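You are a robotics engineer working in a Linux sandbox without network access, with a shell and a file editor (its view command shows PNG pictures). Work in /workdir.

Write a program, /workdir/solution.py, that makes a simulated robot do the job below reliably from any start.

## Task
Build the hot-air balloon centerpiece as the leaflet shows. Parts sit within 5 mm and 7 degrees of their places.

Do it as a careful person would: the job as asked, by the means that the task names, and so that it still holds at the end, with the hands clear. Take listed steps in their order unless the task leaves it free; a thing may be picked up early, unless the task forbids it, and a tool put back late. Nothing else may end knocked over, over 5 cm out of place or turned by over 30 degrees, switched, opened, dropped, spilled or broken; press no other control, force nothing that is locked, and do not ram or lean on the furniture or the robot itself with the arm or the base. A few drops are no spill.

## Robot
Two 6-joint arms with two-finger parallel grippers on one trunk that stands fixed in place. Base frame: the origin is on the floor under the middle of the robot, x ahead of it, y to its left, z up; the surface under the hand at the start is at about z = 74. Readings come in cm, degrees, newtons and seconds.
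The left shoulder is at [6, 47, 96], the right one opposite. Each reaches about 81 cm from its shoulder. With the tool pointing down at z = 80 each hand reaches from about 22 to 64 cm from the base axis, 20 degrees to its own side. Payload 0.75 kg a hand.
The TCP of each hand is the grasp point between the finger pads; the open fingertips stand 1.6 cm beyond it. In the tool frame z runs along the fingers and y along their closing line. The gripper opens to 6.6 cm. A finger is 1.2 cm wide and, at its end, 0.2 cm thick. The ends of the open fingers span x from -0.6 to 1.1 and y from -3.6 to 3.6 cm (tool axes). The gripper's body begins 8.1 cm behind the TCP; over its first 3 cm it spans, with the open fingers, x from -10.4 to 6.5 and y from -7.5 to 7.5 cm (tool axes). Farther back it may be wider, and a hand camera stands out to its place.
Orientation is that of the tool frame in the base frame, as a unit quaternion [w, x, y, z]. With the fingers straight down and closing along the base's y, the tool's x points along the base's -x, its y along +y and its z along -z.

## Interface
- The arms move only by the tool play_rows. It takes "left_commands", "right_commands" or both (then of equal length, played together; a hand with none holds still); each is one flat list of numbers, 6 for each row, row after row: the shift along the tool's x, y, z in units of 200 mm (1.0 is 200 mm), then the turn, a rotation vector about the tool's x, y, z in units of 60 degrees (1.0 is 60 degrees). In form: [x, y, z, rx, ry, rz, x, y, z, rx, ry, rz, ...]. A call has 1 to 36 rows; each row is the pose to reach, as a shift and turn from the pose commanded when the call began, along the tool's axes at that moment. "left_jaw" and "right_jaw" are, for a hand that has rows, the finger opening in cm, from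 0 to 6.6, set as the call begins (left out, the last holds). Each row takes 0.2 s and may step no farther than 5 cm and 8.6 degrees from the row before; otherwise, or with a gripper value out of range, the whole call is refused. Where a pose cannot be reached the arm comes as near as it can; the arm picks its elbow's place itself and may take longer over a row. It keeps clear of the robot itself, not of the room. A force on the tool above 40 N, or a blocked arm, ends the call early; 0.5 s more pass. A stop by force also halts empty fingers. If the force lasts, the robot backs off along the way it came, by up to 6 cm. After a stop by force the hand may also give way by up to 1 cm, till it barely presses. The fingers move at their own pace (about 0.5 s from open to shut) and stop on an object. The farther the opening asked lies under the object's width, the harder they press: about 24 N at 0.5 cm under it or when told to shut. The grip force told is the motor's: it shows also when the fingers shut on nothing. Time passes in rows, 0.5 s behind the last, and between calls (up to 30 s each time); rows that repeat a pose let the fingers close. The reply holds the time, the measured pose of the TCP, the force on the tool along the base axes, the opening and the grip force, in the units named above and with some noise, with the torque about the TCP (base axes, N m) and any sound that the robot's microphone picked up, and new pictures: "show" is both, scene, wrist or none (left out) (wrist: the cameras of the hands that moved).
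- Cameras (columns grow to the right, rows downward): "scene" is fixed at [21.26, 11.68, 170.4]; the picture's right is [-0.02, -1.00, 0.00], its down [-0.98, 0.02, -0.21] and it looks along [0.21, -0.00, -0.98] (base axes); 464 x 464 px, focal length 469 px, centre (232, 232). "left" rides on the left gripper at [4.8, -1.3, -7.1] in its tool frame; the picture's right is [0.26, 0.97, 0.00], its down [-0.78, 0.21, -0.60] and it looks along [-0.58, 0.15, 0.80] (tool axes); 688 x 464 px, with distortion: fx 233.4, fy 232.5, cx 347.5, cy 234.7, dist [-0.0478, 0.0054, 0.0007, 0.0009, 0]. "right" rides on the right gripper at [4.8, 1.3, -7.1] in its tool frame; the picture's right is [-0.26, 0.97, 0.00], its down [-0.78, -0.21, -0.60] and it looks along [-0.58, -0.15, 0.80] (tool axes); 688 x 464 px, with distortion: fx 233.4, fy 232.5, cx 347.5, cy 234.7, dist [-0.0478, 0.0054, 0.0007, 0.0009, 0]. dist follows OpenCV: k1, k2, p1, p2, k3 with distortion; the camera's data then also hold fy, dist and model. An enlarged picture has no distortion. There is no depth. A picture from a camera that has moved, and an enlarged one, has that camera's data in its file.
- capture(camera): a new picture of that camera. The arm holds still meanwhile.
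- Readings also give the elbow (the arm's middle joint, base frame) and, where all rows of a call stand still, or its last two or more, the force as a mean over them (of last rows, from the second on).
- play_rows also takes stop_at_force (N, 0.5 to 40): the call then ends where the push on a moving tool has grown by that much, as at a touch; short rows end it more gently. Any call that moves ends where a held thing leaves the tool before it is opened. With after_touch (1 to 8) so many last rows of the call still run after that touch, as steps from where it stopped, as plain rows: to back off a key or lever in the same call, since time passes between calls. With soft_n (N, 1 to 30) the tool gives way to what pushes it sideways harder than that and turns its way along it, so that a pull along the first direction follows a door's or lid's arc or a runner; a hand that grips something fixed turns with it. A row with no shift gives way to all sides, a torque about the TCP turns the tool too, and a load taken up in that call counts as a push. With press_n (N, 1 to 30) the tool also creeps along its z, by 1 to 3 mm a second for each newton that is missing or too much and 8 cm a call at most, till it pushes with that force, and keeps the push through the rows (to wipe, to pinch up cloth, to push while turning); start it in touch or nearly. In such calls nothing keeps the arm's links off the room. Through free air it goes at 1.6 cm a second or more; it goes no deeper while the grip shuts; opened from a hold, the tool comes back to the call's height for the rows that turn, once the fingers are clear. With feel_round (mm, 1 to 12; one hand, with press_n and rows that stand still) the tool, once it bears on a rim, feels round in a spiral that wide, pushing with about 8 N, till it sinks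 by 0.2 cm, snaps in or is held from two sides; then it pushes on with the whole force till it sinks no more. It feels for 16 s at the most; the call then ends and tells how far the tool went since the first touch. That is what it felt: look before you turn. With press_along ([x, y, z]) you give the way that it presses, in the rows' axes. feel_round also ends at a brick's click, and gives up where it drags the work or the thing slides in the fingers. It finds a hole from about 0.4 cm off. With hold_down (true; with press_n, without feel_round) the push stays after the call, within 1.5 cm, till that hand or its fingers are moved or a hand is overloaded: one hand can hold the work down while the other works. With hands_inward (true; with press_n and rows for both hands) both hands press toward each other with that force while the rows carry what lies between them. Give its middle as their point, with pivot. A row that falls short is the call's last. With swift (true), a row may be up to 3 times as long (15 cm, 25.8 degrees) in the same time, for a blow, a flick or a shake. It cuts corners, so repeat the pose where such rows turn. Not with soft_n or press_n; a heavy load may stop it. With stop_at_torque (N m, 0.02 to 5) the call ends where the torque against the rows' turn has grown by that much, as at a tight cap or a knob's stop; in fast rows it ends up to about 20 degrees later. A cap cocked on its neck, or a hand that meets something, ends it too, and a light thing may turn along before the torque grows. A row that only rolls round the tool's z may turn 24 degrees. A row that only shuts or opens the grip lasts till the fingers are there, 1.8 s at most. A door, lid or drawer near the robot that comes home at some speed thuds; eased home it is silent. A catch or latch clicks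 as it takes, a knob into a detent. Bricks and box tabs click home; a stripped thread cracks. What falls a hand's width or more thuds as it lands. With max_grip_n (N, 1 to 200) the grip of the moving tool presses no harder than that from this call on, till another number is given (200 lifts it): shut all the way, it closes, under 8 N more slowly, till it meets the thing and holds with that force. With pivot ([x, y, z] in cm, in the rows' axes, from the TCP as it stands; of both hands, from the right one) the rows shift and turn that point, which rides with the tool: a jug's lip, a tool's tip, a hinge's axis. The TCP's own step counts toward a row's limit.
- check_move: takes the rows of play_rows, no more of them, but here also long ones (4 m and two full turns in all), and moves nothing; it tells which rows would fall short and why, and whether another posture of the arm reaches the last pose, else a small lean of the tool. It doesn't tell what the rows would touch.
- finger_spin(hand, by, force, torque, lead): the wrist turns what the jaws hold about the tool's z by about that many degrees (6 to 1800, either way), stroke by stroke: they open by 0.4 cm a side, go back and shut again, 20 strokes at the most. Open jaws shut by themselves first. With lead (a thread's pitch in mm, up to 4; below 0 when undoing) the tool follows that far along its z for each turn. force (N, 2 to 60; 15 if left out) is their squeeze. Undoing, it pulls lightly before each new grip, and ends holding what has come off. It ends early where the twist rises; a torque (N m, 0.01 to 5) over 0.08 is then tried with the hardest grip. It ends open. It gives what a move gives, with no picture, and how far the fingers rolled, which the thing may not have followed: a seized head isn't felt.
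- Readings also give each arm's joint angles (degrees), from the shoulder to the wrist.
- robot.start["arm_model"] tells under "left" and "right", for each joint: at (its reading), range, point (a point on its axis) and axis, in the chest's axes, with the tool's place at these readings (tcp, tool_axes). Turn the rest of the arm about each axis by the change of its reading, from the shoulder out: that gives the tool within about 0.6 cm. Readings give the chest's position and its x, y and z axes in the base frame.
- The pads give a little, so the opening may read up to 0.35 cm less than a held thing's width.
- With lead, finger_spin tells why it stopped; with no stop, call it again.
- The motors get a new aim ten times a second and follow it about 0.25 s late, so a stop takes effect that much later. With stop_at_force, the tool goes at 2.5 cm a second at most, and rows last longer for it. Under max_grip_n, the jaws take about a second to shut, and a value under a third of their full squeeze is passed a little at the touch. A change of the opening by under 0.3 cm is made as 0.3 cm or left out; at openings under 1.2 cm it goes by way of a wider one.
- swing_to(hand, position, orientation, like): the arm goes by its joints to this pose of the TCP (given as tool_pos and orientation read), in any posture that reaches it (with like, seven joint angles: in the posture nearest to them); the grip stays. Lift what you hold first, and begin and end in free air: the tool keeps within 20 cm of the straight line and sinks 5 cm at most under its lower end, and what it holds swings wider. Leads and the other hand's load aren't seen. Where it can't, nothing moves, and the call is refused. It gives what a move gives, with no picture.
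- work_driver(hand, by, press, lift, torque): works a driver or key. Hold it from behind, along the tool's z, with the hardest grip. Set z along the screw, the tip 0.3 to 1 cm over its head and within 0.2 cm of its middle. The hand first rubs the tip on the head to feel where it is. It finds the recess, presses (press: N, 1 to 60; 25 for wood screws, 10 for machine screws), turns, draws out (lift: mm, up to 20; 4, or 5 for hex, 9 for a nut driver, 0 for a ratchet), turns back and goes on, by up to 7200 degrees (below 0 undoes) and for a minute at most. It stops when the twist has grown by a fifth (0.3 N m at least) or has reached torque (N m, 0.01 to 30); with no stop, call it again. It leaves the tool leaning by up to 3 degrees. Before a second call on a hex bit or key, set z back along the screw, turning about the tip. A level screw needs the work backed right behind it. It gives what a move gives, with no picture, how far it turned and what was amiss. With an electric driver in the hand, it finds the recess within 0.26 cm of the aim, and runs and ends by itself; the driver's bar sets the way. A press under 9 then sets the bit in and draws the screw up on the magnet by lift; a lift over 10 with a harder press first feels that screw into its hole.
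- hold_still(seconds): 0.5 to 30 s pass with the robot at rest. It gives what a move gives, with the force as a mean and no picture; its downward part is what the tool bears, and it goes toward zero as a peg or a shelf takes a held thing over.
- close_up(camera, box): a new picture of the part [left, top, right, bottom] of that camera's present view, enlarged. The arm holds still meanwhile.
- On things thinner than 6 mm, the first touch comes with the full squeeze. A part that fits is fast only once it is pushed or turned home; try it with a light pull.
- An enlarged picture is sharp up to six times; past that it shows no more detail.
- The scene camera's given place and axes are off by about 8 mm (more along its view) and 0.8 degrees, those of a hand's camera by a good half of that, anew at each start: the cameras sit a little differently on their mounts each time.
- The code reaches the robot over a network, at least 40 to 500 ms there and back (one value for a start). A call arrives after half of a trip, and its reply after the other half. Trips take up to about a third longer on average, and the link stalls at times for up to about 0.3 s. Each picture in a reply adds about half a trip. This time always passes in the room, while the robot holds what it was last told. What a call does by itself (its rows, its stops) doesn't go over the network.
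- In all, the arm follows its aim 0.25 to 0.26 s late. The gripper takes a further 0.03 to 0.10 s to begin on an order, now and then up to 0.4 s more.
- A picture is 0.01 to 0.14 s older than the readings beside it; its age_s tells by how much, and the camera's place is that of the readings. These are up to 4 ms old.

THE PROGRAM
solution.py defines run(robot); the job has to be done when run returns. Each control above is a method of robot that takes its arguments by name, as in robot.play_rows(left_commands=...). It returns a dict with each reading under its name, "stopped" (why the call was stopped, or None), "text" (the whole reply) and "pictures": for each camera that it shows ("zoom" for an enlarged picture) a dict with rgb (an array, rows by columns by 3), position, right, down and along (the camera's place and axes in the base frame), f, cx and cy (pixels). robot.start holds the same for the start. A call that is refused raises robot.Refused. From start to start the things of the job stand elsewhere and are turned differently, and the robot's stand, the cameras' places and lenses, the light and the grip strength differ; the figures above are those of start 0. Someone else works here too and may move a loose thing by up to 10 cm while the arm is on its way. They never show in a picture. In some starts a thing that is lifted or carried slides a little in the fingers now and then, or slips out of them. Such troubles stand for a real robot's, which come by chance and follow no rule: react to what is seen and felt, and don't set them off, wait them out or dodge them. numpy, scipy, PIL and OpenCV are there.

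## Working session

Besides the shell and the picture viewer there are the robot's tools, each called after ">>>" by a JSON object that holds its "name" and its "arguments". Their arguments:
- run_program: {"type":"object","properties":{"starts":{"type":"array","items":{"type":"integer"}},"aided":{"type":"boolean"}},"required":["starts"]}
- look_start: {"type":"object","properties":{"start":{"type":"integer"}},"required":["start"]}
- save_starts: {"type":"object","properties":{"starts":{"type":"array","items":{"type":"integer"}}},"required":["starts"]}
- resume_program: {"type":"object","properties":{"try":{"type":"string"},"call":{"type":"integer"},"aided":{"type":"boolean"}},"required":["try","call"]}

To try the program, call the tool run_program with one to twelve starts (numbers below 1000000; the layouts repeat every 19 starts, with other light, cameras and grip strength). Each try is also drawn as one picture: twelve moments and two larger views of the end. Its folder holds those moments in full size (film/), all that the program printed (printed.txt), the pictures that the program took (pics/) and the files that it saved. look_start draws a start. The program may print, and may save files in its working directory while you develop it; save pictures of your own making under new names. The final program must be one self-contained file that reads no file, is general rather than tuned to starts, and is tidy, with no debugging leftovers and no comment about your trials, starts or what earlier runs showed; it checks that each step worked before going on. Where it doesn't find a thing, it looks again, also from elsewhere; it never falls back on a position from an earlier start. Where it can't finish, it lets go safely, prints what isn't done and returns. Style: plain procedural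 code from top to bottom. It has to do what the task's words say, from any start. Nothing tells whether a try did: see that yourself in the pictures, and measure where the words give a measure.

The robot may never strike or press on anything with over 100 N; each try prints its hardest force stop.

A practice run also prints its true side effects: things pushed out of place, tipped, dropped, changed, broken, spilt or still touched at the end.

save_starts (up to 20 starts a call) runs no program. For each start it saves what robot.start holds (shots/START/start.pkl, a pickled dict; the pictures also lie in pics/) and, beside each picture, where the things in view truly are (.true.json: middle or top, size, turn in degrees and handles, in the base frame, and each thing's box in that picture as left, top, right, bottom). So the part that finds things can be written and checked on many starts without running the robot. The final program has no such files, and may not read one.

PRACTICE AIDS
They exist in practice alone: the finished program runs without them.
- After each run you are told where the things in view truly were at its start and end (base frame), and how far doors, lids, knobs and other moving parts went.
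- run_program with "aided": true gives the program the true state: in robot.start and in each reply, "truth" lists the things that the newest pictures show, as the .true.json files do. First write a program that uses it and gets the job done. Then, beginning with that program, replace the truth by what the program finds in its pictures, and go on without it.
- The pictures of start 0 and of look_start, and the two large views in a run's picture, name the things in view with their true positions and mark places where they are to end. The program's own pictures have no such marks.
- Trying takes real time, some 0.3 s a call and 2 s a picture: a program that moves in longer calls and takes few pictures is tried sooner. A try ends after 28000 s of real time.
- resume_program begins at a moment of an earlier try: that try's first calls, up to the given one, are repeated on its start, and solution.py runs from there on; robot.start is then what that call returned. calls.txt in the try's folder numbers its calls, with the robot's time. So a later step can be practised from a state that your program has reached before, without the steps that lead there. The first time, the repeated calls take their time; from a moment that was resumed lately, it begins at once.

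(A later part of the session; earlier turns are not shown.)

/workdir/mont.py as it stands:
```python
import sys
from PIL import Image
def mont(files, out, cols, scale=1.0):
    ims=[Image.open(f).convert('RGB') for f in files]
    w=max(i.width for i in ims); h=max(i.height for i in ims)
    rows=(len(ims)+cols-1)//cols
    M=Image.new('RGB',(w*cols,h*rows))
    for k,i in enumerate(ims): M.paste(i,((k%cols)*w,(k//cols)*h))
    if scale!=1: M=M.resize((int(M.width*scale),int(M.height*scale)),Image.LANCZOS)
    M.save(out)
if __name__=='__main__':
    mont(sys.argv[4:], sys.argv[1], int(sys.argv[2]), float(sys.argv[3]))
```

View /workdir/tmp/m0.png

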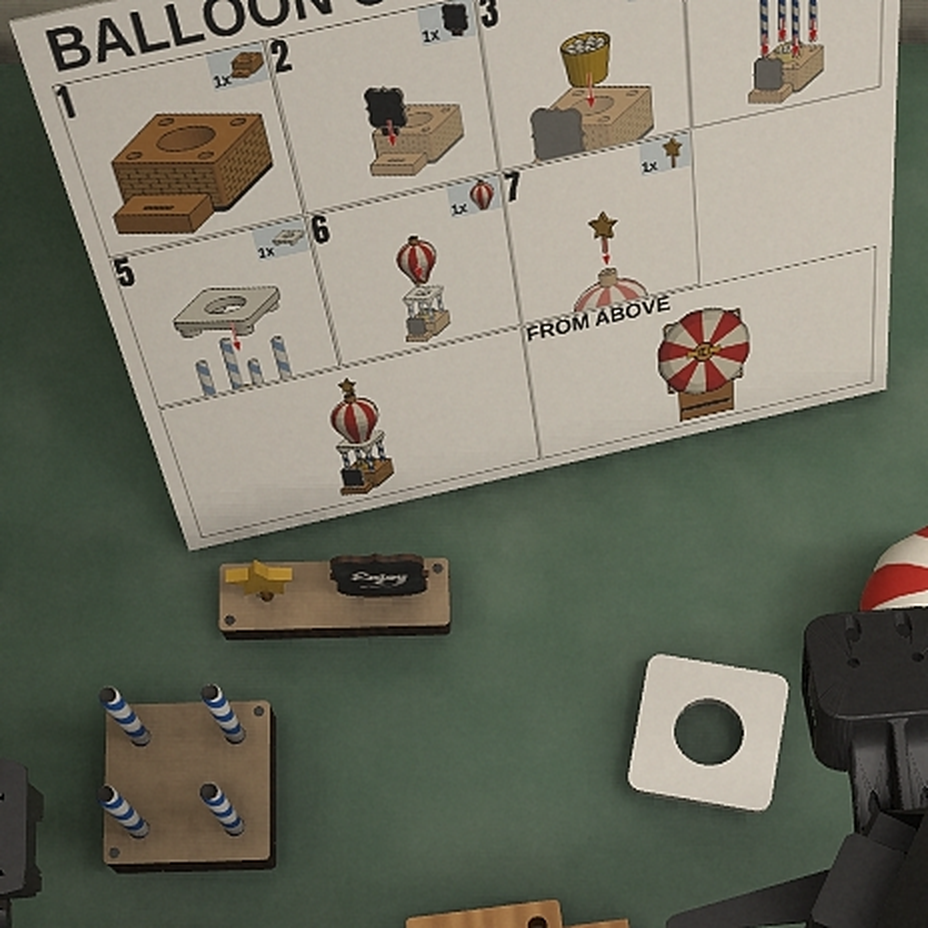

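View /workdir/tmp/m1.png

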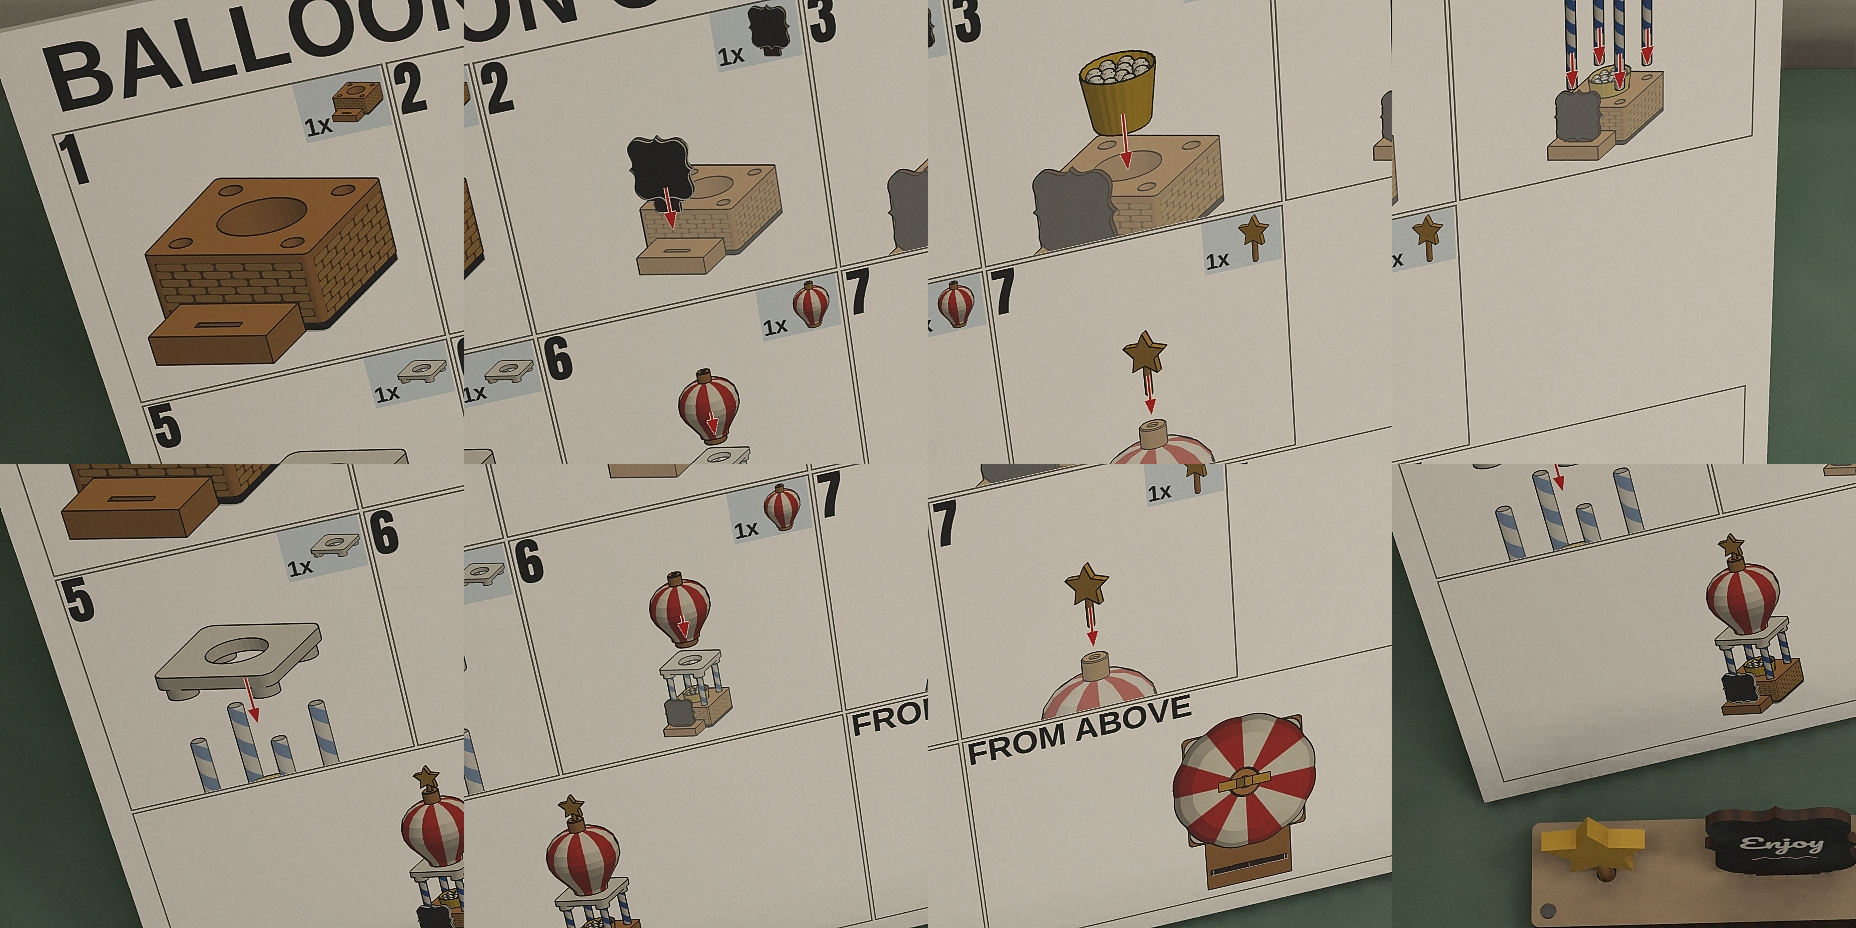

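View /workdir/tmp/m2.png

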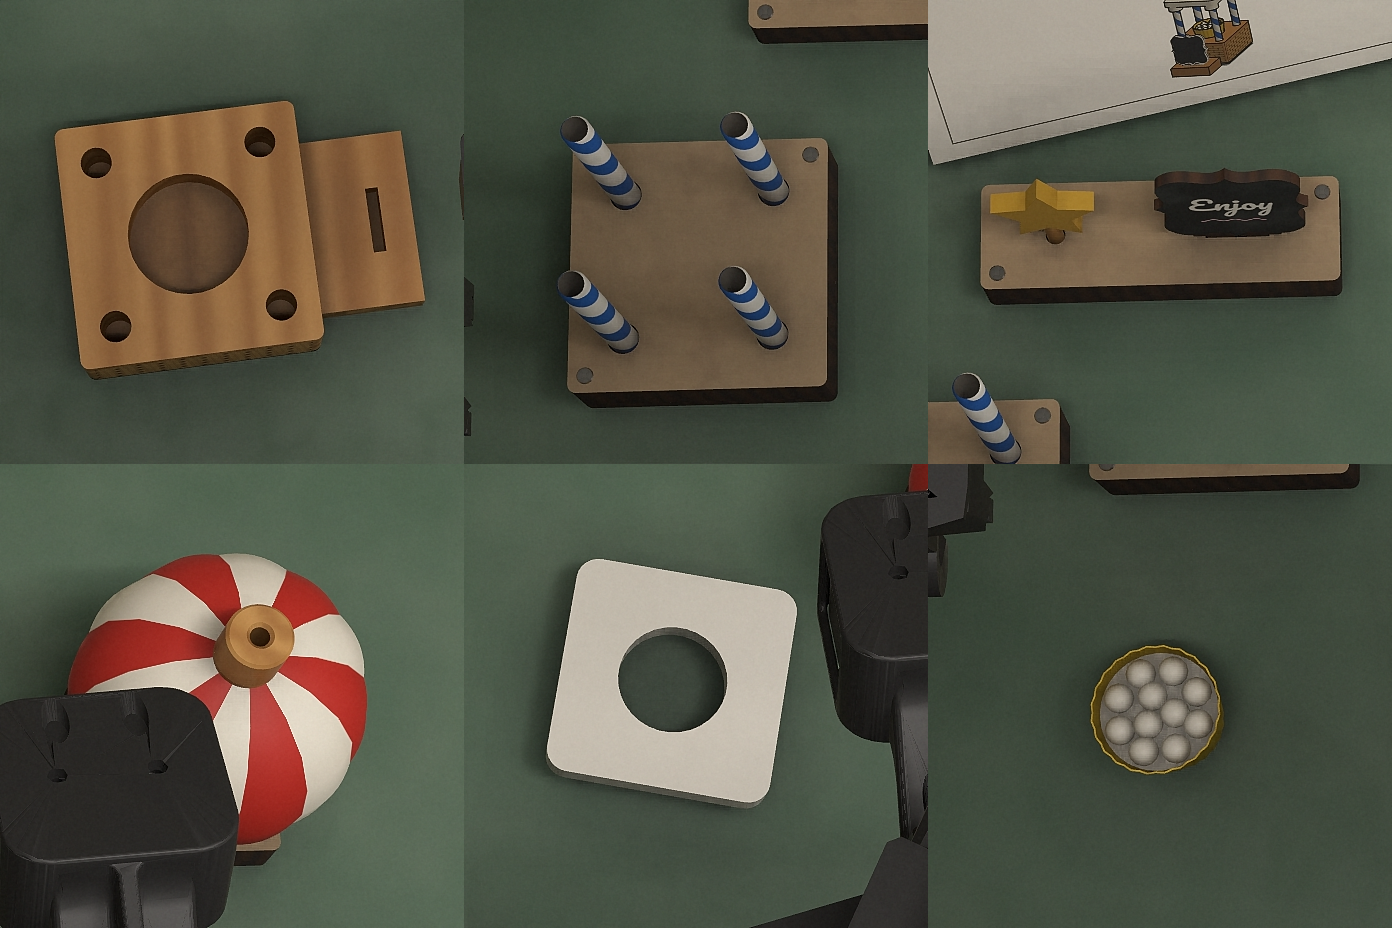

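```bash
cd /workdir; python3 mont.py tmp/m1.png 4 1 $(for i in 1 2 3 4 5 6 7 8 9 10 11 12; do echo shots/$i/pics/000_scene.png; done); python3 - <<'EOF'
import json,pickle
for i in range(19):
    s=pickle.load(open(f'shots/{i}/start.pkl','rb'))
    T={}
    for c in ('scene','left','right'):
        for t in json.load(open(f'shots/{i}/pics/000_{c}.true.json'))['things']:
            T[(t['name'],tuple(t['centre']))]=t
    print(i, 'L',s['left_tool_pos'],'R',s['right_tool_pos'],'cam',s['pictures']['scene']['position'],s['pictures']['scene']['f'], s['chest position'])
    print('   ',' | '.join(f"{t['name'].split()[-1]} {t['centre']} {t['yaw']}" for t in T.values()))
    print('   ', set((t['name'].split()[-1],tuple(t['size'])) for t in T.values()) if i<3 else '')
EOF
```

```text
0 L [34.75, 34.7, 106.25] R [28.76, -1.19, 105.12] cam [ 21.26  11.68 170.4 ] 469.3 [-0.0, -0.02, 95.98]
    basket [34.8, 10.7, 76.0] 6.0 | cup [33.8, 30.9, 75.7] 61.0 | straw [43.9, 31.6, 79.4] -90.0 | straw [49.1, 31.6, 79.4] -90.0 | straw [43.9, 26.4, 79.4] -90.0 | straw [49.1, 26.4, 79.4] -90.0 | collar [48.8, 0.2, 74.9] 168.0 | balloon [53.0, -12.5, 81.3] -90.0 | topper [57.5, 24.8, 77.4] -90.0 | chalkboard [57.5, 18.2, 77.9] -90.0
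    {('cup', (4.4, 4.4, 3.4)), ('straw', (1.0, 1.0, 9.6)), ('collar', (8.0, 8.0, 1.8)), ('basket', (8.2, 11.9, 4.0)), ('chalkboard', (5.4, 0.4, 6.4)), ('balloon', (10.0, 10.0, 13.2)), ('topper', (3.6, 0.7, 5.6))}
1 L [44.63, 35.32, 99.53] R [34.64, -5.65, 101.87] cam [ 20.91 -20.89 169.11] 458.4 [-0.01, 0.01, 96.0]
    basket [51.8, -1.3, 76.0] 145.0 | cup [37.8, -8.0, 75.7] -119.0 | straw [38.9, 26.6, 79.4] -90.0 | straw [44.1, 26.6, 79.4] -90.0 | straw [38.9, 21.4, 79.4] -90.0 | straw [44.1, 21.4, 79.4] -90.0 | collar [30.7, 12.3, 74.9] 131.0 | balloon [48.0, -17.5, 81.3] -90.0 | topper [52.5, 19.8, 77.4] -90.0 | chalkboard [52.5, 13.2, 77.9] -90.0 | leaflet [71.0, -0.3, 87.3] -91.0
    {('cup', (4.4, 4.4, 3.4)), ('straw', (1.0, 1.0, 9.6)), ('collar', (8.0, 8.0, 1.8)), ('basket', (8.2, 11.9, 4.0)), ('chalkboard', (5.4, 0.4, 6.4)), ('balloon', (10.0, 10.0, 13.2)), ('leaflet', (42.0, 19.3, 26.5)), ('topper', (3.6, 0.7, 5.6))}
2 L [34.17, 31.66, 106.83] R [34.95, -3.55, 98.67] cam [  5.63   4.99 206.71] 637.4 [-0.01, -0.0, 96.0]
    basket [32.9, 8.5, 76.0] 166.0 | cup [51.7, 30.6, 75.7] 6.0 | straw [38.9, 26.6, 79.4] -90.0 | straw [44.1, 26.6, 79.4] -90.0 | straw [38.9, 21.4, 79.4] -90.0 | straw [44.1, 21.4, 79.4] -90.0 | collar [47.7, 0.2, 74.9] 138.0 | balloon [48.0, -17.5, 81.3] -90.0 | topper [52.5, 19.8, 77.4] -90.0 | chalkboard [52.5, 13.2, 77.9] -90.0 | leaflet [74.0, 11.3, 87.3] -93.0
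    {('cup', (4.4, 4.4, 3.4)), ('straw', (1.0, 1.0, 9.6)), ('collar', (8.0, 8.0, 1.8)), ('basket', (8.2, 11.9, 4.0)), ('chalkboard', (5.4, 0.4, 6.4)), ('balloon', (10.0, 10.0, 13.2)), ('leaflet', (42.0, 19.3, 26.5)), ('topper', (3.6, 0.7, 5.6))}
3 L [43.11, 39.11, 108.19] R [34.99, -2.21, 96.23] cam [ 18.47 -19.47 203.09] 637.4 [0.0, 0.02, 96.01]
    basket [40.9, 12.9, 76.0] 53.0 | cup [35.3, 32.7, 75.7] 68.0 | straw [43.9, 31.6, 79.4] -90.0 | straw [49.1, 31.6, 79.4] -90.0 | straw [43.9, 26.4, 79.4] -90.0 | straw [49.1, 26.4, 79.4] -90.0 | collar [40.0, -7.9, 74.9] -129.0 | balloon [53.0, -12.5, 81.3] -90.0 | topper [57.5, 24.8, 77.4] -90.0 | chalkboard [57.5, 18.2, 77.9] -90.0 | leaflet [75.7, 10.6, 87.3] -74.0
    
4 L [40.57, 32.64, 100.36] R [34.05, -9.1, 102.93] cam [  6.75  32.17 202.35] 603.3 [0.01, -0.01, 96.01]
    basket [35.7, 8.7, 76.0] 97.0 | cup [47.8, 0.3, 75.7] -152.0 | straw [38.9, 26.6, 79.4] -90.0 | straw [44.1, 26.6, 79.4] -90.0 | straw [38.9, 21.4, 79.4] -90.0 | straw [44.1, 21.4, 79.4] -90.0 | collar [34.0, -27.5, 74.9] 76.0 | balloon [48.0, -17.5, 81.3] -90.0 | topper [52.5, 19.8, 77.4] -90.0 | chalkboard [52.5, 13.2, 77.9] -90.0 | leaflet [72.9, 3.0, 87.3] -93.0
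    
5 L [37.67, 25.99, 102.1] R [34.33, -7.66, 96.35] cam [  1.2   -5.38 204.04] 637.4 [-0.01, -0.0, 96.0]
    basket [35.8, 3.2, 76.0] -99.0 | cup [58.8, 18.6, 75.7] 1.0 | straw [38.9, 26.6, 79.4] -90.0 | straw [44.1, 26.6, 79.4] -90.0 | straw [38.9, 21.4, 79.4] -90.0 | straw [44.1, 21.4, 79.4] -90.0 | collar [35.2, -24.0, 74.9] -129.0 | balloon [48.0, -17.5, 81.3] -90.0 | topper [52.5, 19.8, 77.4] -90.0 | chalkboard [52.5, 13.2, 77.9] -90.0
    
6 L [38.24, 36.98, 109.02] R [35.1, -0.26, 98.9] cam [-13.17 -31.98 135.28] 513.9 [0.02, -0.02, 96.0]
    basket [39.3, 10.9, 76.0] 96.0 | cup [45.0, 22.2, 75.7] -169.0 | straw [38.9, 36.6, 79.4] -90.0 | straw [44.1, 36.6, 79.4] -90.0 | straw [38.9, 31.4, 79.4] -90.0 | straw [44.1, 31.4, 79.4] -90.0 | collar [32.1, -6.6, 74.9] 143.0 | balloon [48.0, -7.5, 81.3] -90.0 | topper [52.5, 29.8, 77.4] -90.0 | chalkboard [52.5, 23.2, 77.9] -90.0 | leaflet [69.2, 15.5, 87.3] -104.0 | wheel [29.5, -39.3, 79.1] -90.0
    
7 L [37.36, 42.2, 103.44] R [35.07, 1.21, 96.1] cam [ 13.67  24.16 173.38] 496.4 [0.04, -0.0, 96.01]
    basket [47.2, 22.8, 76.0] 180.0 | cup [49.8, 5.6, 75.7] 157.0 | straw [43.9, 36.6, 79.4] -90.0 | straw [49.1, 36.6, 79.4] -90.0 | straw [43.9, 31.4, 79.4] -90.0 | straw [49.1, 31.4, 79.4] -90.0 | collar [38.6, -6.3, 74.9] 114.0 | balloon [53.0, -7.5, 81.3] -90.0 | topper [57.5, 29.8, 77.4] -90.0 | chalkboard [57.5, 23.2, 77.9] -90.0 | wheel [34.5, -39.3, 79.1] -90.0
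    
8 L [30.76, 33.73, 104.41] R [35.09, -0.06, 96.2] cam [ 33.44   8.05 173.41] 397.0 [0.0, 0.0, 96.0]
    basket [46.5, 12.2, 76.0] 22.0 | cup [41.4, -1.4, 75.7] -83.0 | straw [43.9, 31.6, 79.4] -90.0 | straw [49.1, 31.6, 79.4] -90.0 | straw [43.9, 26.4, 79.4] -90.0 | straw [49.1, 26.4, 79.4] -90.0 | collar [38.0, -12.7, 74.9] -45.0 | balloon [53.0, -12.5, 81.3] -90.0 | topper [57.5, 24.8, 77.4] -90.0 | chalkboard [57.5, 18.2, 77.9] -90.0
    
9 L [46.14, 37.87, 103.3] R [33.9, -9.53, 101.16] cam [  5.81  33.11 202.56] 591.3 [0.01, 0.0, 96.01]
    basket [37.5, 4.6, 76.0] -97.0 | cup [48.7, -6.9, 75.7] 138.0 | straw [38.9, 26.6, 79.4] -90.0 | straw [44.1, 26.6, 79.4] -90.0 | straw [38.9, 21.4, 79.4] -90.0 | straw [44.1, 21.4, 79.4] -90.0 | collar [34.0, -19.9, 74.9] -80.0 | balloon [48.0, -17.5, 81.3] -90.0 | topper [52.5, 19.8, 77.4] -90.0 | chalkboard [52.5, 13.2, 77.9] -90.0 | leaflet [73.5, 12.0, 87.3] -93.0
    
10 L [36.24, 20.89, 105.39] R [34.03, -8.73, 96.29] cam [ -2.09 -10.06 202.83] 637.4 [-0.0, 0.02, 96.03]
    basket [46.8, 1.4, 76.0] -107.0 | cup [31.5, 16.5, 75.7] -106.0 | straw [38.9, 26.6, 79.4] -90.0 | straw [44.1, 26.6, 79.4] -90.0 | straw [38.9, 21.4, 79.4] -90.0 | straw [44.1, 21.4, 79.4] -90.0 | collar [33.4, -19.7, 74.9] 65.0 | balloon [48.0, -17.5, 81.3] -90.0 | topper [52.5, 19.8, 77.4] -90.0 | chalkboard [52.5, 13.2, 77.9] -90.0 | leaflet [70.7, 9.4, 87.3] -107.0 | wheel [29.5, -49.3, 79.1] -90.0
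    
11 L [30.81, 17.39, 105.23] R [40.28, -10.49, 96.31] cam [ -5.69  -5.76 199.87] 637.4 [-0.01, 0.01, 96.0]
    basket [49.0, -1.0, 76.0] 132.0 | cup [37.2, -9.0, 75.7] -101.0 | straw [38.9, 26.6, 79.4] -90.0 | straw [44.1, 26.6, 79.4] -90.0 | straw [38.9, 21.4, 79.4] -90.0 | straw [44.1, 21.4, 79.4] -90.0 | collar [32.1, -18.8, 74.9] -134.0 | balloon [48.0, -17.5, 81.3] -90.0 | topper [52.5, 19.8, 77.4] -90.0 | chalkboard [52.5, 13.2, 77.9] -90.0 | leaflet [69.1, 1.5, 87.3] -85.0 | upright [48.0, -50.0, 81.7] -90.0 | wheel [29.5, -49.3, 79.1] -90.0
    
12 L [30.11, 18.75, 108.08] R [34.54, -6.48, 98.93] cam [ 25.89 -16.86 172.82] 470.3 [0.01, 0.01, 96.0]
    basket [47.6, 2.8, 76.0] 70.0 | cup [33.5, 0.3, 75.7] 133.0 | straw [38.9, 26.6, 79.4] -90.0 | straw [44.1, 26.6, 79.4] -90.0 | straw [38.9, 21.4, 79.4] -90.0 | straw [44.1, 21.4, 79.4] -90.0 | collar [31.7, -17.7, 74.9] 168.0 | balloon [48.0, -17.5, 81.3] -90.0 | topper [52.5, 19.8, 77.4] -90.0 | chalkboard [52.5, 13.2, 77.9] -90.0 | leaflet [70.5, 9.4, 87.3] -76.0
    
13 L [33.81, 30.55, 103.07] R [34.82, -4.52, 96.31] cam [ 25.86 -10.64 174.38] 383.1 [0.01, -0.0, 95.99]
    basket [41.6, 7.7, 76.0] -11.0 | cup [52.3, -2.6, 75.7] -98.0 | straw [38.9, 26.6, 79.4] -90.0 | straw [44.1, 26.6, 79.4] -90.0 | straw [38.9, 21.4, 79.4] -90.0 | straw [44.1, 21.4, 79.4] -90.0 | collar [35.9, -25.2, 74.9] -92.0 | balloon [48.0, -17.5, 81.3] -90.0 | topper [52.5, 19.8, 77.4] -90.0 | chalkboard [52.5, 13.2, 77.9] -90.0 | leaflet [74.1, 0.4, 87.3] -86.0
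    
14 L [34.96, 22.96, 103.29] R [34.92, -3.83, 96.26] cam [  6.37 -15.56 165.42] 471.3 [0.01, -0.0, 96.02]
    basket [32.9, 2.3, 76.0] -140.0 | cup [32.4, 16.2, 75.7] 165.0 | straw [38.9, 26.6, 79.4] -90.0 | straw [44.1, 26.6, 79.4] -90.0 | straw [38.9, 21.4, 79.4] -90.0 | straw [44.1, 21.4, 79.4] -90.0 | collar [33.9, -20.9, 74.9] 95.0 | balloon [48.0, -17.5, 81.3] -90.0 | topper [52.5, 19.8, 77.4] -90.0 | chalkboard [52.5, 13.2, 77.9] -90.0 | leaflet [66.5, 2.4, 87.3] -84.0
    
15 L [36.91, 26.31, 108.79] R [34.56, -6.4, 96.29] cam [ -6.75  -4.23 206.58] 637.4 [0.01, -0.01, 95.99]
    basket [42.4, 2.6, 76.0] 9.0 | cup [58.0, 28.0, 75.7] -167.0 | straw [38.9, 26.6, 79.4] -90.0 | straw [44.1, 26.6, 79.4] -90.0 | straw [38.9, 21.4, 79.4] -90.0 | straw [44.1, 21.4, 79.4] -90.0 | collar [35.5, -26.1, 74.9] 8.0 | balloon [48.0, -17.5, 81.3] -90.0 | topper [52.5, 19.8, 77.4] -90.0 | chalkboard [52.5, 13.2, 77.9] -90.0 | leaflet [68.9, -4.9, 87.3] -91.0
    
16 L [34.21, 24.16, 106.01] R [27.92, -7.31, 106.94] cam [-20.72 -30.93 188.99] 605.8 [0.01, 0.0, 95.99]
    basket [35.6, -2.0, 76.0] -51.0 | cup [49.4, 4.0, 75.7] -139.0 | straw [38.9, 26.6, 79.4] -90.0 | straw [44.1, 26.6, 79.4] -90.0 | straw [38.9, 21.4, 79.4] -90.0 | straw [44.1, 21.4, 79.4] -90.0 | collar [36.4, -21.1, 74.9] -167.0 | balloon [48.0, -17.5, 81.3] -90.0 | topper [52.5, 19.8, 77.4] -90.0 | chalkboard [52.5, 13.2, 77.9] -90.0
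    
17 L [37.39, 39.23, 108.19] R [34.87, -4.4, 96.25] cam [ 24.57  13.28 171.77] 499.3 [-0.0, -0.01, 96.0]
    basket [50.3, 4.2, 76.0] -45.0 | cup [48.5, 16.0, 75.7] 67.0 | straw [43.9, 31.6, 79.4] -90.0 | straw [49.1, 31.6, 79.4] -90.0 | straw [43.9, 26.4, 79.4] -90.0 | straw [49.1, 26.4, 79.4] -90.0 | collar [33.3, -0.5, 74.9] 16.0 | balloon [53.0, -12.5, 81.3] -90.0 | topper [57.5, 24.8, 77.4] -90.0 | chalkboard [57.5, 18.2, 77.9] -90.0 | wheel [34.5, -44.3, 79.1] -90.0
    
18 L [42.36, 36.37, 108.19] R [34.92, -3.51, 96.19] cam [ 13.3    6.26 172.61] 505.9 [-0.0, 0.0, 95.99]
    basket [51.7, 3.4, 76.0] 111.0 | cup [44.7, 16.6, 75.7] -17.0 | straw [43.9, 31.6, 79.4] -90.0 | straw [49.1, 31.6, 79.4] -90.0 | straw [43.9, 26.4, 79.4] -90.0 | straw [49.1, 26.4, 79.4] -90.0 | collar [34.8, -11.9, 74.9] 150.0 | balloon [53.0, -12.5, 81.3] -90.0 | topper [57.5, 24.8, 77.4] -90.0 | chalkboard [57.5, 18.2, 77.9] -90.0 | wheel [34.5, -44.3, 79.1] -90.0
    
```

View /workdir/tmp/m1.png

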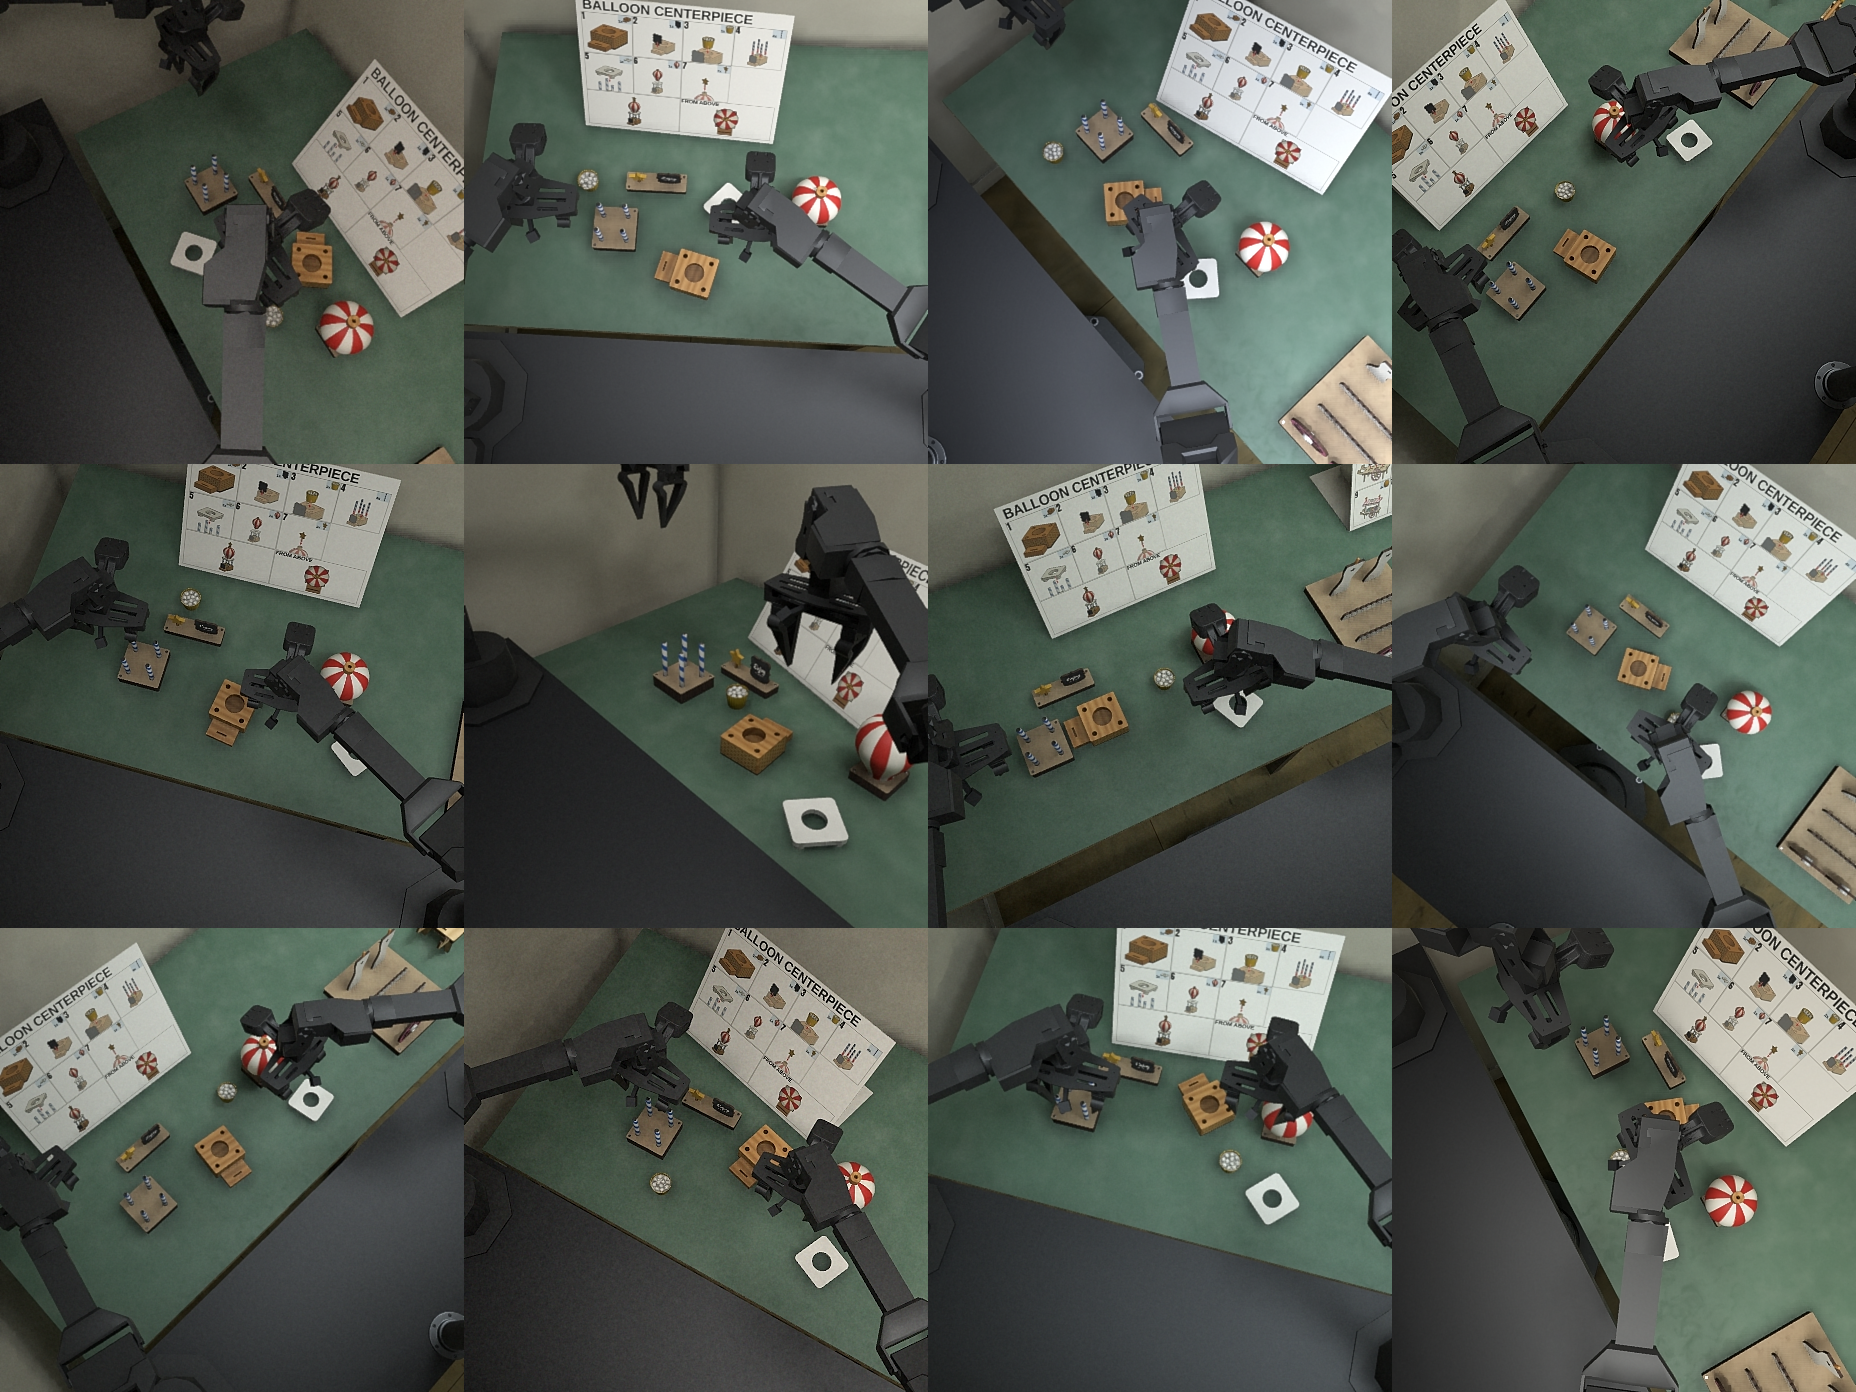

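View /workdir/runs/001_start0/film.png

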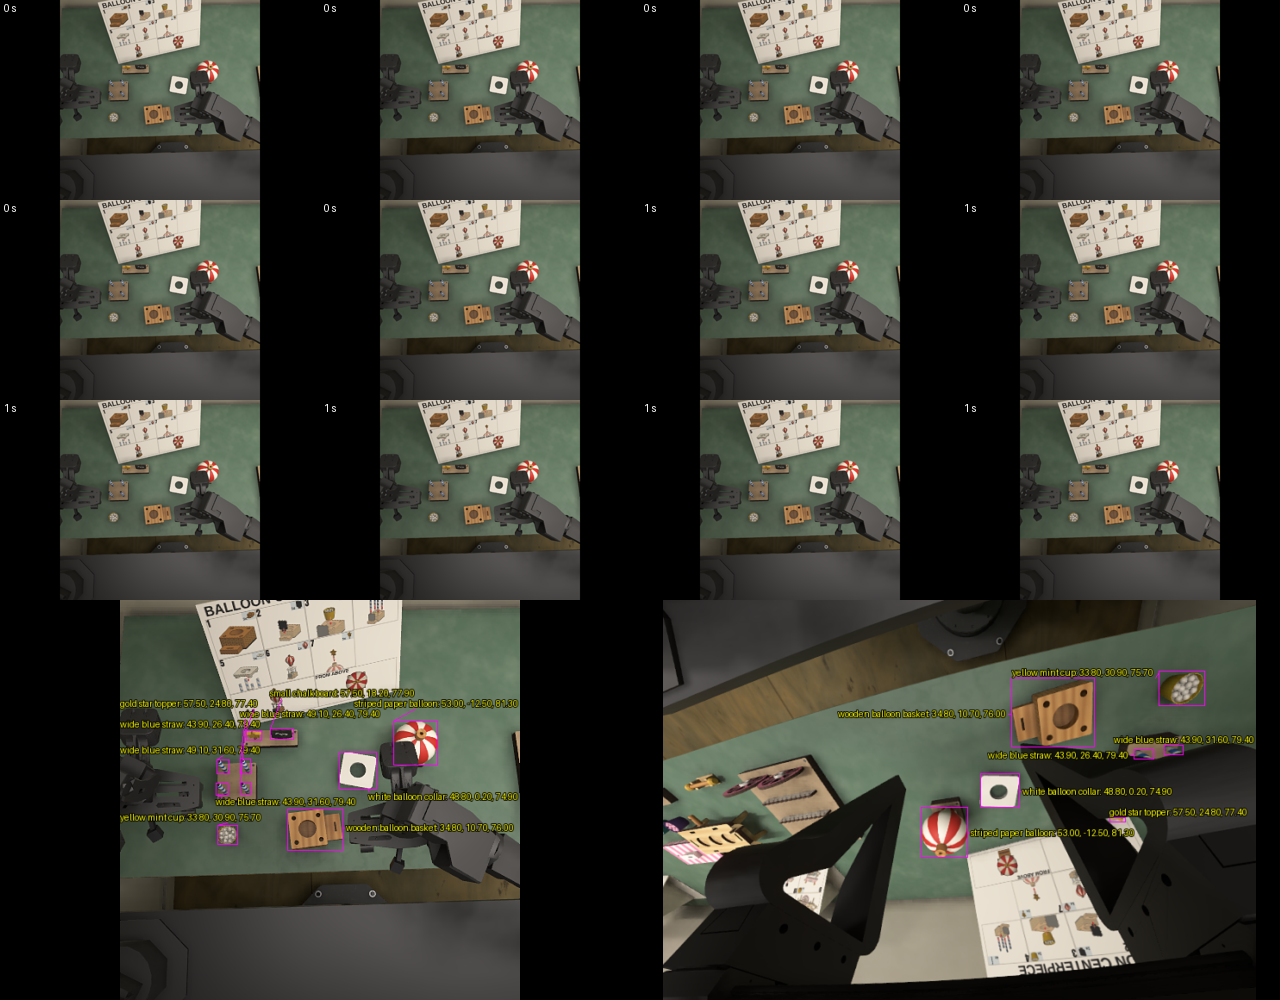

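```bash
cd /workdir; cat > devlib.py <<'EOF'
import numpy as np, pickle
from scipy.spatial.transform import Rotation as Rot
def pose(r,h):
    q=r[h+'_orientation']
    return np.array(r[h+'_tool_pos'],float), Rot.from_quat([q[1],q[2],q[3],q[0]]).as_matrix()
DOWN=np.diag([-1.,1,-1])
def down(yaw=0,tilt=0,tdir=0):
    R=Rot.from_euler('z',yaw,degrees=True).as_matrix()@DOWN
    a=np.radians(tdir)
    ax=np.array([np.sin(a),-np.cos(a),0])
    return Rot.from_rotvec(ax*np.radians(tilt)).as_matrix()@R
class Dev:
    def __init__(s,robot):
        s.robot=robot; s.r=robot.start; s.log=[]
        s.cmd={h:pose(s.r,h) for h in ('left','right')}
        for h in s.cmd: s.cmd[h]=(s.cmd[h][0],DOWN.copy())
    def rows(s,h,p,R,step=3.0,astep=7,hold=0,n=None):
        p0,R0=s.cmd[h]
        d=R0.T@(np.array(p)-p0); w=Rot.from_matrix(R0.T@R).as_rotvec(degrees=True)
        if n is None: n=int(max(1,np.ceil(np.linalg.norm(d)/step),np.ceil(np.linalg.norm(w)/astep)))
        return [np.r_[d/20,w/60]*min(1,k/n) for k in range(1,n+1+hold)]
    def go(s,h,p,R=None,jaw=None,step=3.0,hold=0,n=None,**kw):
        if R is None: R=s.cmd[h][1]
        rows=s.rows(h,p,R,step,hold=hold,n=n)
        kw[h+'_commands']=[float(v) for v in np.ravel(rows)]
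        if jaw is not None: kw[h+'_jaw']=jaw
        s.r=s.robot.play_rows(**kw)
        s.cmd[h]=(np.array(p,float),R)
        return s.r
    def show(s,h,tag=''):
        p,R=pose(s.r,h); pc,Rc=s.cmd[h]
        print(tag,'t',s.r['t'],'pos',p,'err',np.round(p-pc,2),'rot',np.round(Rot.from_matrix(R@Rc.T).as_rotvec(degrees=True),1),'F',s.r[h+'_contact_force'],'q',s.r[h+'_joint angles'],'gap',s.r[h+'_finger_gap'],s.r['stopped'] or '')
    def servo(s,h,p,R,n=3):
        for k in range(n):
            pr,Rr=pose(s.r,h); pc,Rc=s.cmd[h]
            s.go(h,pc+np.array(p)-pr,R@Rr.T@Rc)
    def snap(s,cam,tag,box=None):
        r=s.robot.capture(camera=cam) if box is None else s.robot.close_up(camera=cam,box=[int(b) for b in box])
        pic=r['pictures'][cam if box is None else 'zoom']
        s.log.append(dict(tag=tag,cam=cam,box=box,pic=pic,r={k:v for k,v in s.r.items() if k!='pictures'},truth=r.get('truth')))
        return pic
    def save(s,name='log.pkl'):
        pickle.dump(s.log,open(name,'wb'))
EOF
cat > solution.py <<'EOF'
import sys,os; sys.path.insert(0,'/workdir')
from devlib import *
def run(robot):
    print(os.getcwd())
    D=Dev(robot); h='left'
    D.show(h,'start'); D.show('right','start')
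    D.go('right',[30,-35,105],DOWN); D.show('right','park')
    D.go(h,[36,12,100],DOWN); D.show(h,'over')
    D.go(h,[36,12,88],DOWN); D.show(h,'over')
    print(D.r['text'])
    r=robot.hold_still(seconds=2); D.r=r; D.show(h,'hold')
    D.snap(h,'basket'); D.snap(h,'z',[230,20,460,175]); D.snap('scene','s')
    for ax in range(3):
        for sg,n in ((1,10),(-1,16),(1,6)):
            for k in range(n):
                d=np.zeros(3); d[ax]=0.1*sg
                D.go(h,D.cmd[h][0]+d); D.show(h,f'ax{ax} {sg}')
    D.snap(h,'basket')
    D.save()
EOF
```

```text
(no output)
```

>>> {"name": "run_program", "arguments": {"starts": [0], "aided": true}}

```text
start 0: the program ran to its end; ended at 83 s after 104 calls; force stops 0; side effects: none; picture: runs/003_start0/film.png
truly, at the start (base frame, cm): wooden balloon basket middle [34.8, 10.7, 76.0], turned 6.0 degrees; yellow mint cup middle [33.8, 30.9, 75.7], turned 61.0 degrees; wide blue straw middle [43.9, 31.6, 79.4], turned -90.0 degrees; wide blue straw middle [49.1, 31.6, 79.4], turned -90.0 degrees; wide blue straw middle [43.9, 26.4, 79.4], turned -90.0 degrees; wide blue straw middle [49.1, 26.4, 79.4], turned -90.0 degrees; white balloon collar middle [48.8, 0.2, 74.9], turned 168.0 degrees; striped paper balloon middle [53.0, -12.5, 81.3], turned -90.0 degrees; gold star topper middle [57.5, 24.8, 77.4], turned -90.0 degrees; small chalkboard middle [57.5, 18.2, 77.9], turned -90.0 degrees
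truly, at the end (base frame, cm): wooden balloon basket middle [34.8, 10.7, 76.0], turned 6.0 degrees; yellow mint cup middle [33.8, 30.9, 75.7], turned 61.0 degrees; wide blue straw middle [43.9, 31.6, 79.4], turned -90.0 degrees; wide blue straw middle [49.1, 31.6, 79.4], turned -90.0 degrees; wide blue straw middle [43.9, 26.4, 79.4], turned -90.0 degrees; wide blue straw middle [49.1, 26.4, 79.4], turned -90.0 degrees; white balloon collar middle [48.8, 0.2, 74.9], turned 168.0 degrees; striped paper balloon middle [53.0, -12.5, 81.3], turned -90.0 degrees; gold star topper middle [57.5, 24.8, 77.4], turned -90.0 degrees; small chalkboard middle [57.5, 18.2, 77.9], turned -90.0 degrees; pink cart wheel middle [34.5, -44.3, 79.1], turned -90.0 degrees; pink cart wheel middle [34.5, -54.7, 79.1], turned -90.0 degrees; white scalloped rail middle [40.5, -49.5, 76.5], turned -90.0 degrees; white cart upright middle [53.0, -45.0, 81.7], turned -90.0 degrees; white scalloped rail middle [46.5, -49.5, 76.5], turned -90.0 degrees; white cart upright middle [53.0, -54.0, 81.7], turned -90.0 degrees
F [2.0, -2.8, 1.0] q [49.4, 27.2, 0.0, 87.1, 0.2, 67.6, 49.3] gap 6.59 
ax2 -1 t 71.6 pos [35.73 12.23 87.68] err [-0.27  0.23 -0.62] rot [1.1 1.3 0. ] F [1.0, -1.8, 0.2] q [49.4, 27.1, 0.0, 87.1, 0.2, 67.5, 49.3] gap 6.59 
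ax2 -1 t 72.3 pos [35.76 12.21 87.68] err [-0.24  0.21 -0.52] rot [1.1 1.1 0. ] F [0.9, -1.5, -0.5] q [49.4, 27.1, 0.0, 87.1, 0.2, 67.4, 49.3] gap 6.59 
ax2 -1 t 73.1 pos [35.8  12.14 87.68] err [-0.2   0.14 -0.42] rot [0.9 0.9 0. ] F [2.2, -3.4, 1.2] q [49.4, 27.1, 0.0, 87.1, 0.2, 67.1, 49.3] gap 6.59 
ax2 -1 t 73.9 pos [35.8  12.16 87.59] err [-0.2   0.16 -0.41] rot [0.9 0.9 0. ] F [3.2, -3.7, -0.1] q [49.4, 27.1, 0.0, 87.3, 0.2, 66.8, 49.3] gap 6.59 
ax2 -1 t 74.6 pos [35.8  12.16 87.58] err [-0.2   0.16 -0.32] rot [0.9 0.9 0. ] F [1.0, -1.3, 0.7] q [49.4, 27.1, 0.0, 87.3, 0.2, 66.8, 49.3] gap 6.59 
ax2 -1 t 75.4 pos [35.84 12.12 87.58] err [-0.16  0.12 -0.22] rot [0.8 0.8 0. ] F [0.0, -1.3, 1.5] q [49.4, 27.1, 0.0, 87.4, 0.2, 66.6, 49.3] gap 6.59 
ax2 -1 t 76.2 pos [35.85 12.12 87.51] err [-0.15  0.12 -0.19] rot [0.7 0.7 0. ] F [1.8, -1.6, 0.8] q [49.4, 27.1, 0.0, 87.5, 0.2, 66.4, 49.3] gap 6.59 
ax2 -1 t 76.9 pos [35.85 12.12 87.5 ] err [-0.15  0.12 -0.1 ] rot [0.7 0.7 0. ] F [0.8, 0.4, 1.3] q [49.4, 27.1, 0.0, 87.5, 0.2, 66.4, 49.3] gap 6.59 
ax2 -1 t 77.7 pos [35.88 12.09 87.49] err [-0.12  0.09 -0.01] rot [0.6 0.6 0. ] F [0.3, -0.5, 1.5] q [49.4, 27.1, 0.0, 87.5, 0.2, 66.2, 49.3] gap 6.59 
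ax2 -1 t 78.5 pos [35.85 12.13 87.4 ] err [-0.15  0.13 -0.  ] rot [0.6 0.6 0. ] F [0.5, -1.8, 1.1] q [49.4, 27.1, 0.0, 87.7, 0.2, 66.1, 49.3] gap 6.59 
ax2 1 t 79.2 pos [35.85 12.14 87.39] err [-0.15  0.14 -0.11] rot [0.6 0.6 0. ] F [0.1, -1.4, 0.0] q [49.4, 27.2, 0.0, 87.7, 0.2, 66.1, 49.3] gap 6.59 
ax2 1 t 80.0 pos [35.84 12.15 87.37] err [-0.16  0.15 -0.23] rot [0.6 0.7 0. ] F [0.1, -0.7, 0.8] q [49.4, 27.2, 0.0, 87.7, 0.2, 66.1, 49.3] gap 6.59 
ax2 1 t 80.8 pos [35.81 12.18 87.37] err [-0.19  0.18 -0.33] rot [0.7 0.7 0. ] F [-0.1, -0.5, 0.2] q [49.4, 27.2, 0.0, 87.7, 0.2, 66.2, 49.3] gap 6.59 
ax2 1 t 81.5 pos [35.79 12.22 87.37] err [-0.21  0.22 -0.43] rot [0.8 0.9 0. ] F [-0.1, -0.7, 0.5] q [49.4, 27.2, 0.0, 87.7, 0.2, 66.3, 49.3] gap 6.59 
ax2 1 t 82.3 pos [35.76 12.26 87.37] err [-0.24  0.26 -0.53] rot [1. 1. 0.] F [-1.4, 0.6, -0.2] q [49.4, 27.2, 0.0, 87.7, 0.2, 66.5, 49.3] gap 6.59 
ax2 1 t 83.0 pos [35.71 12.31 87.4 ] err [-0.29  0.31 -0.6 ] rot [1.1 1.1 0. ] F [-1.1, 1.0, -0.6] q [49.4, 27.2, 0.0, 87.7, 0.2, 66.7, 49.3] gap 6.59
```

```bash
cd /workdir; cat runs/002_start0/printed.txt | cut -c1-200; ls runs/002_start0 runs/002_start0/pics
```

```text
cat: runs/002_start0/printed.txt: No such file or directory
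ls: cannot access 'runs/002_start0': No such file or directory
ls: cannot access 'runs/002_start0/pics': No such file or directory
```

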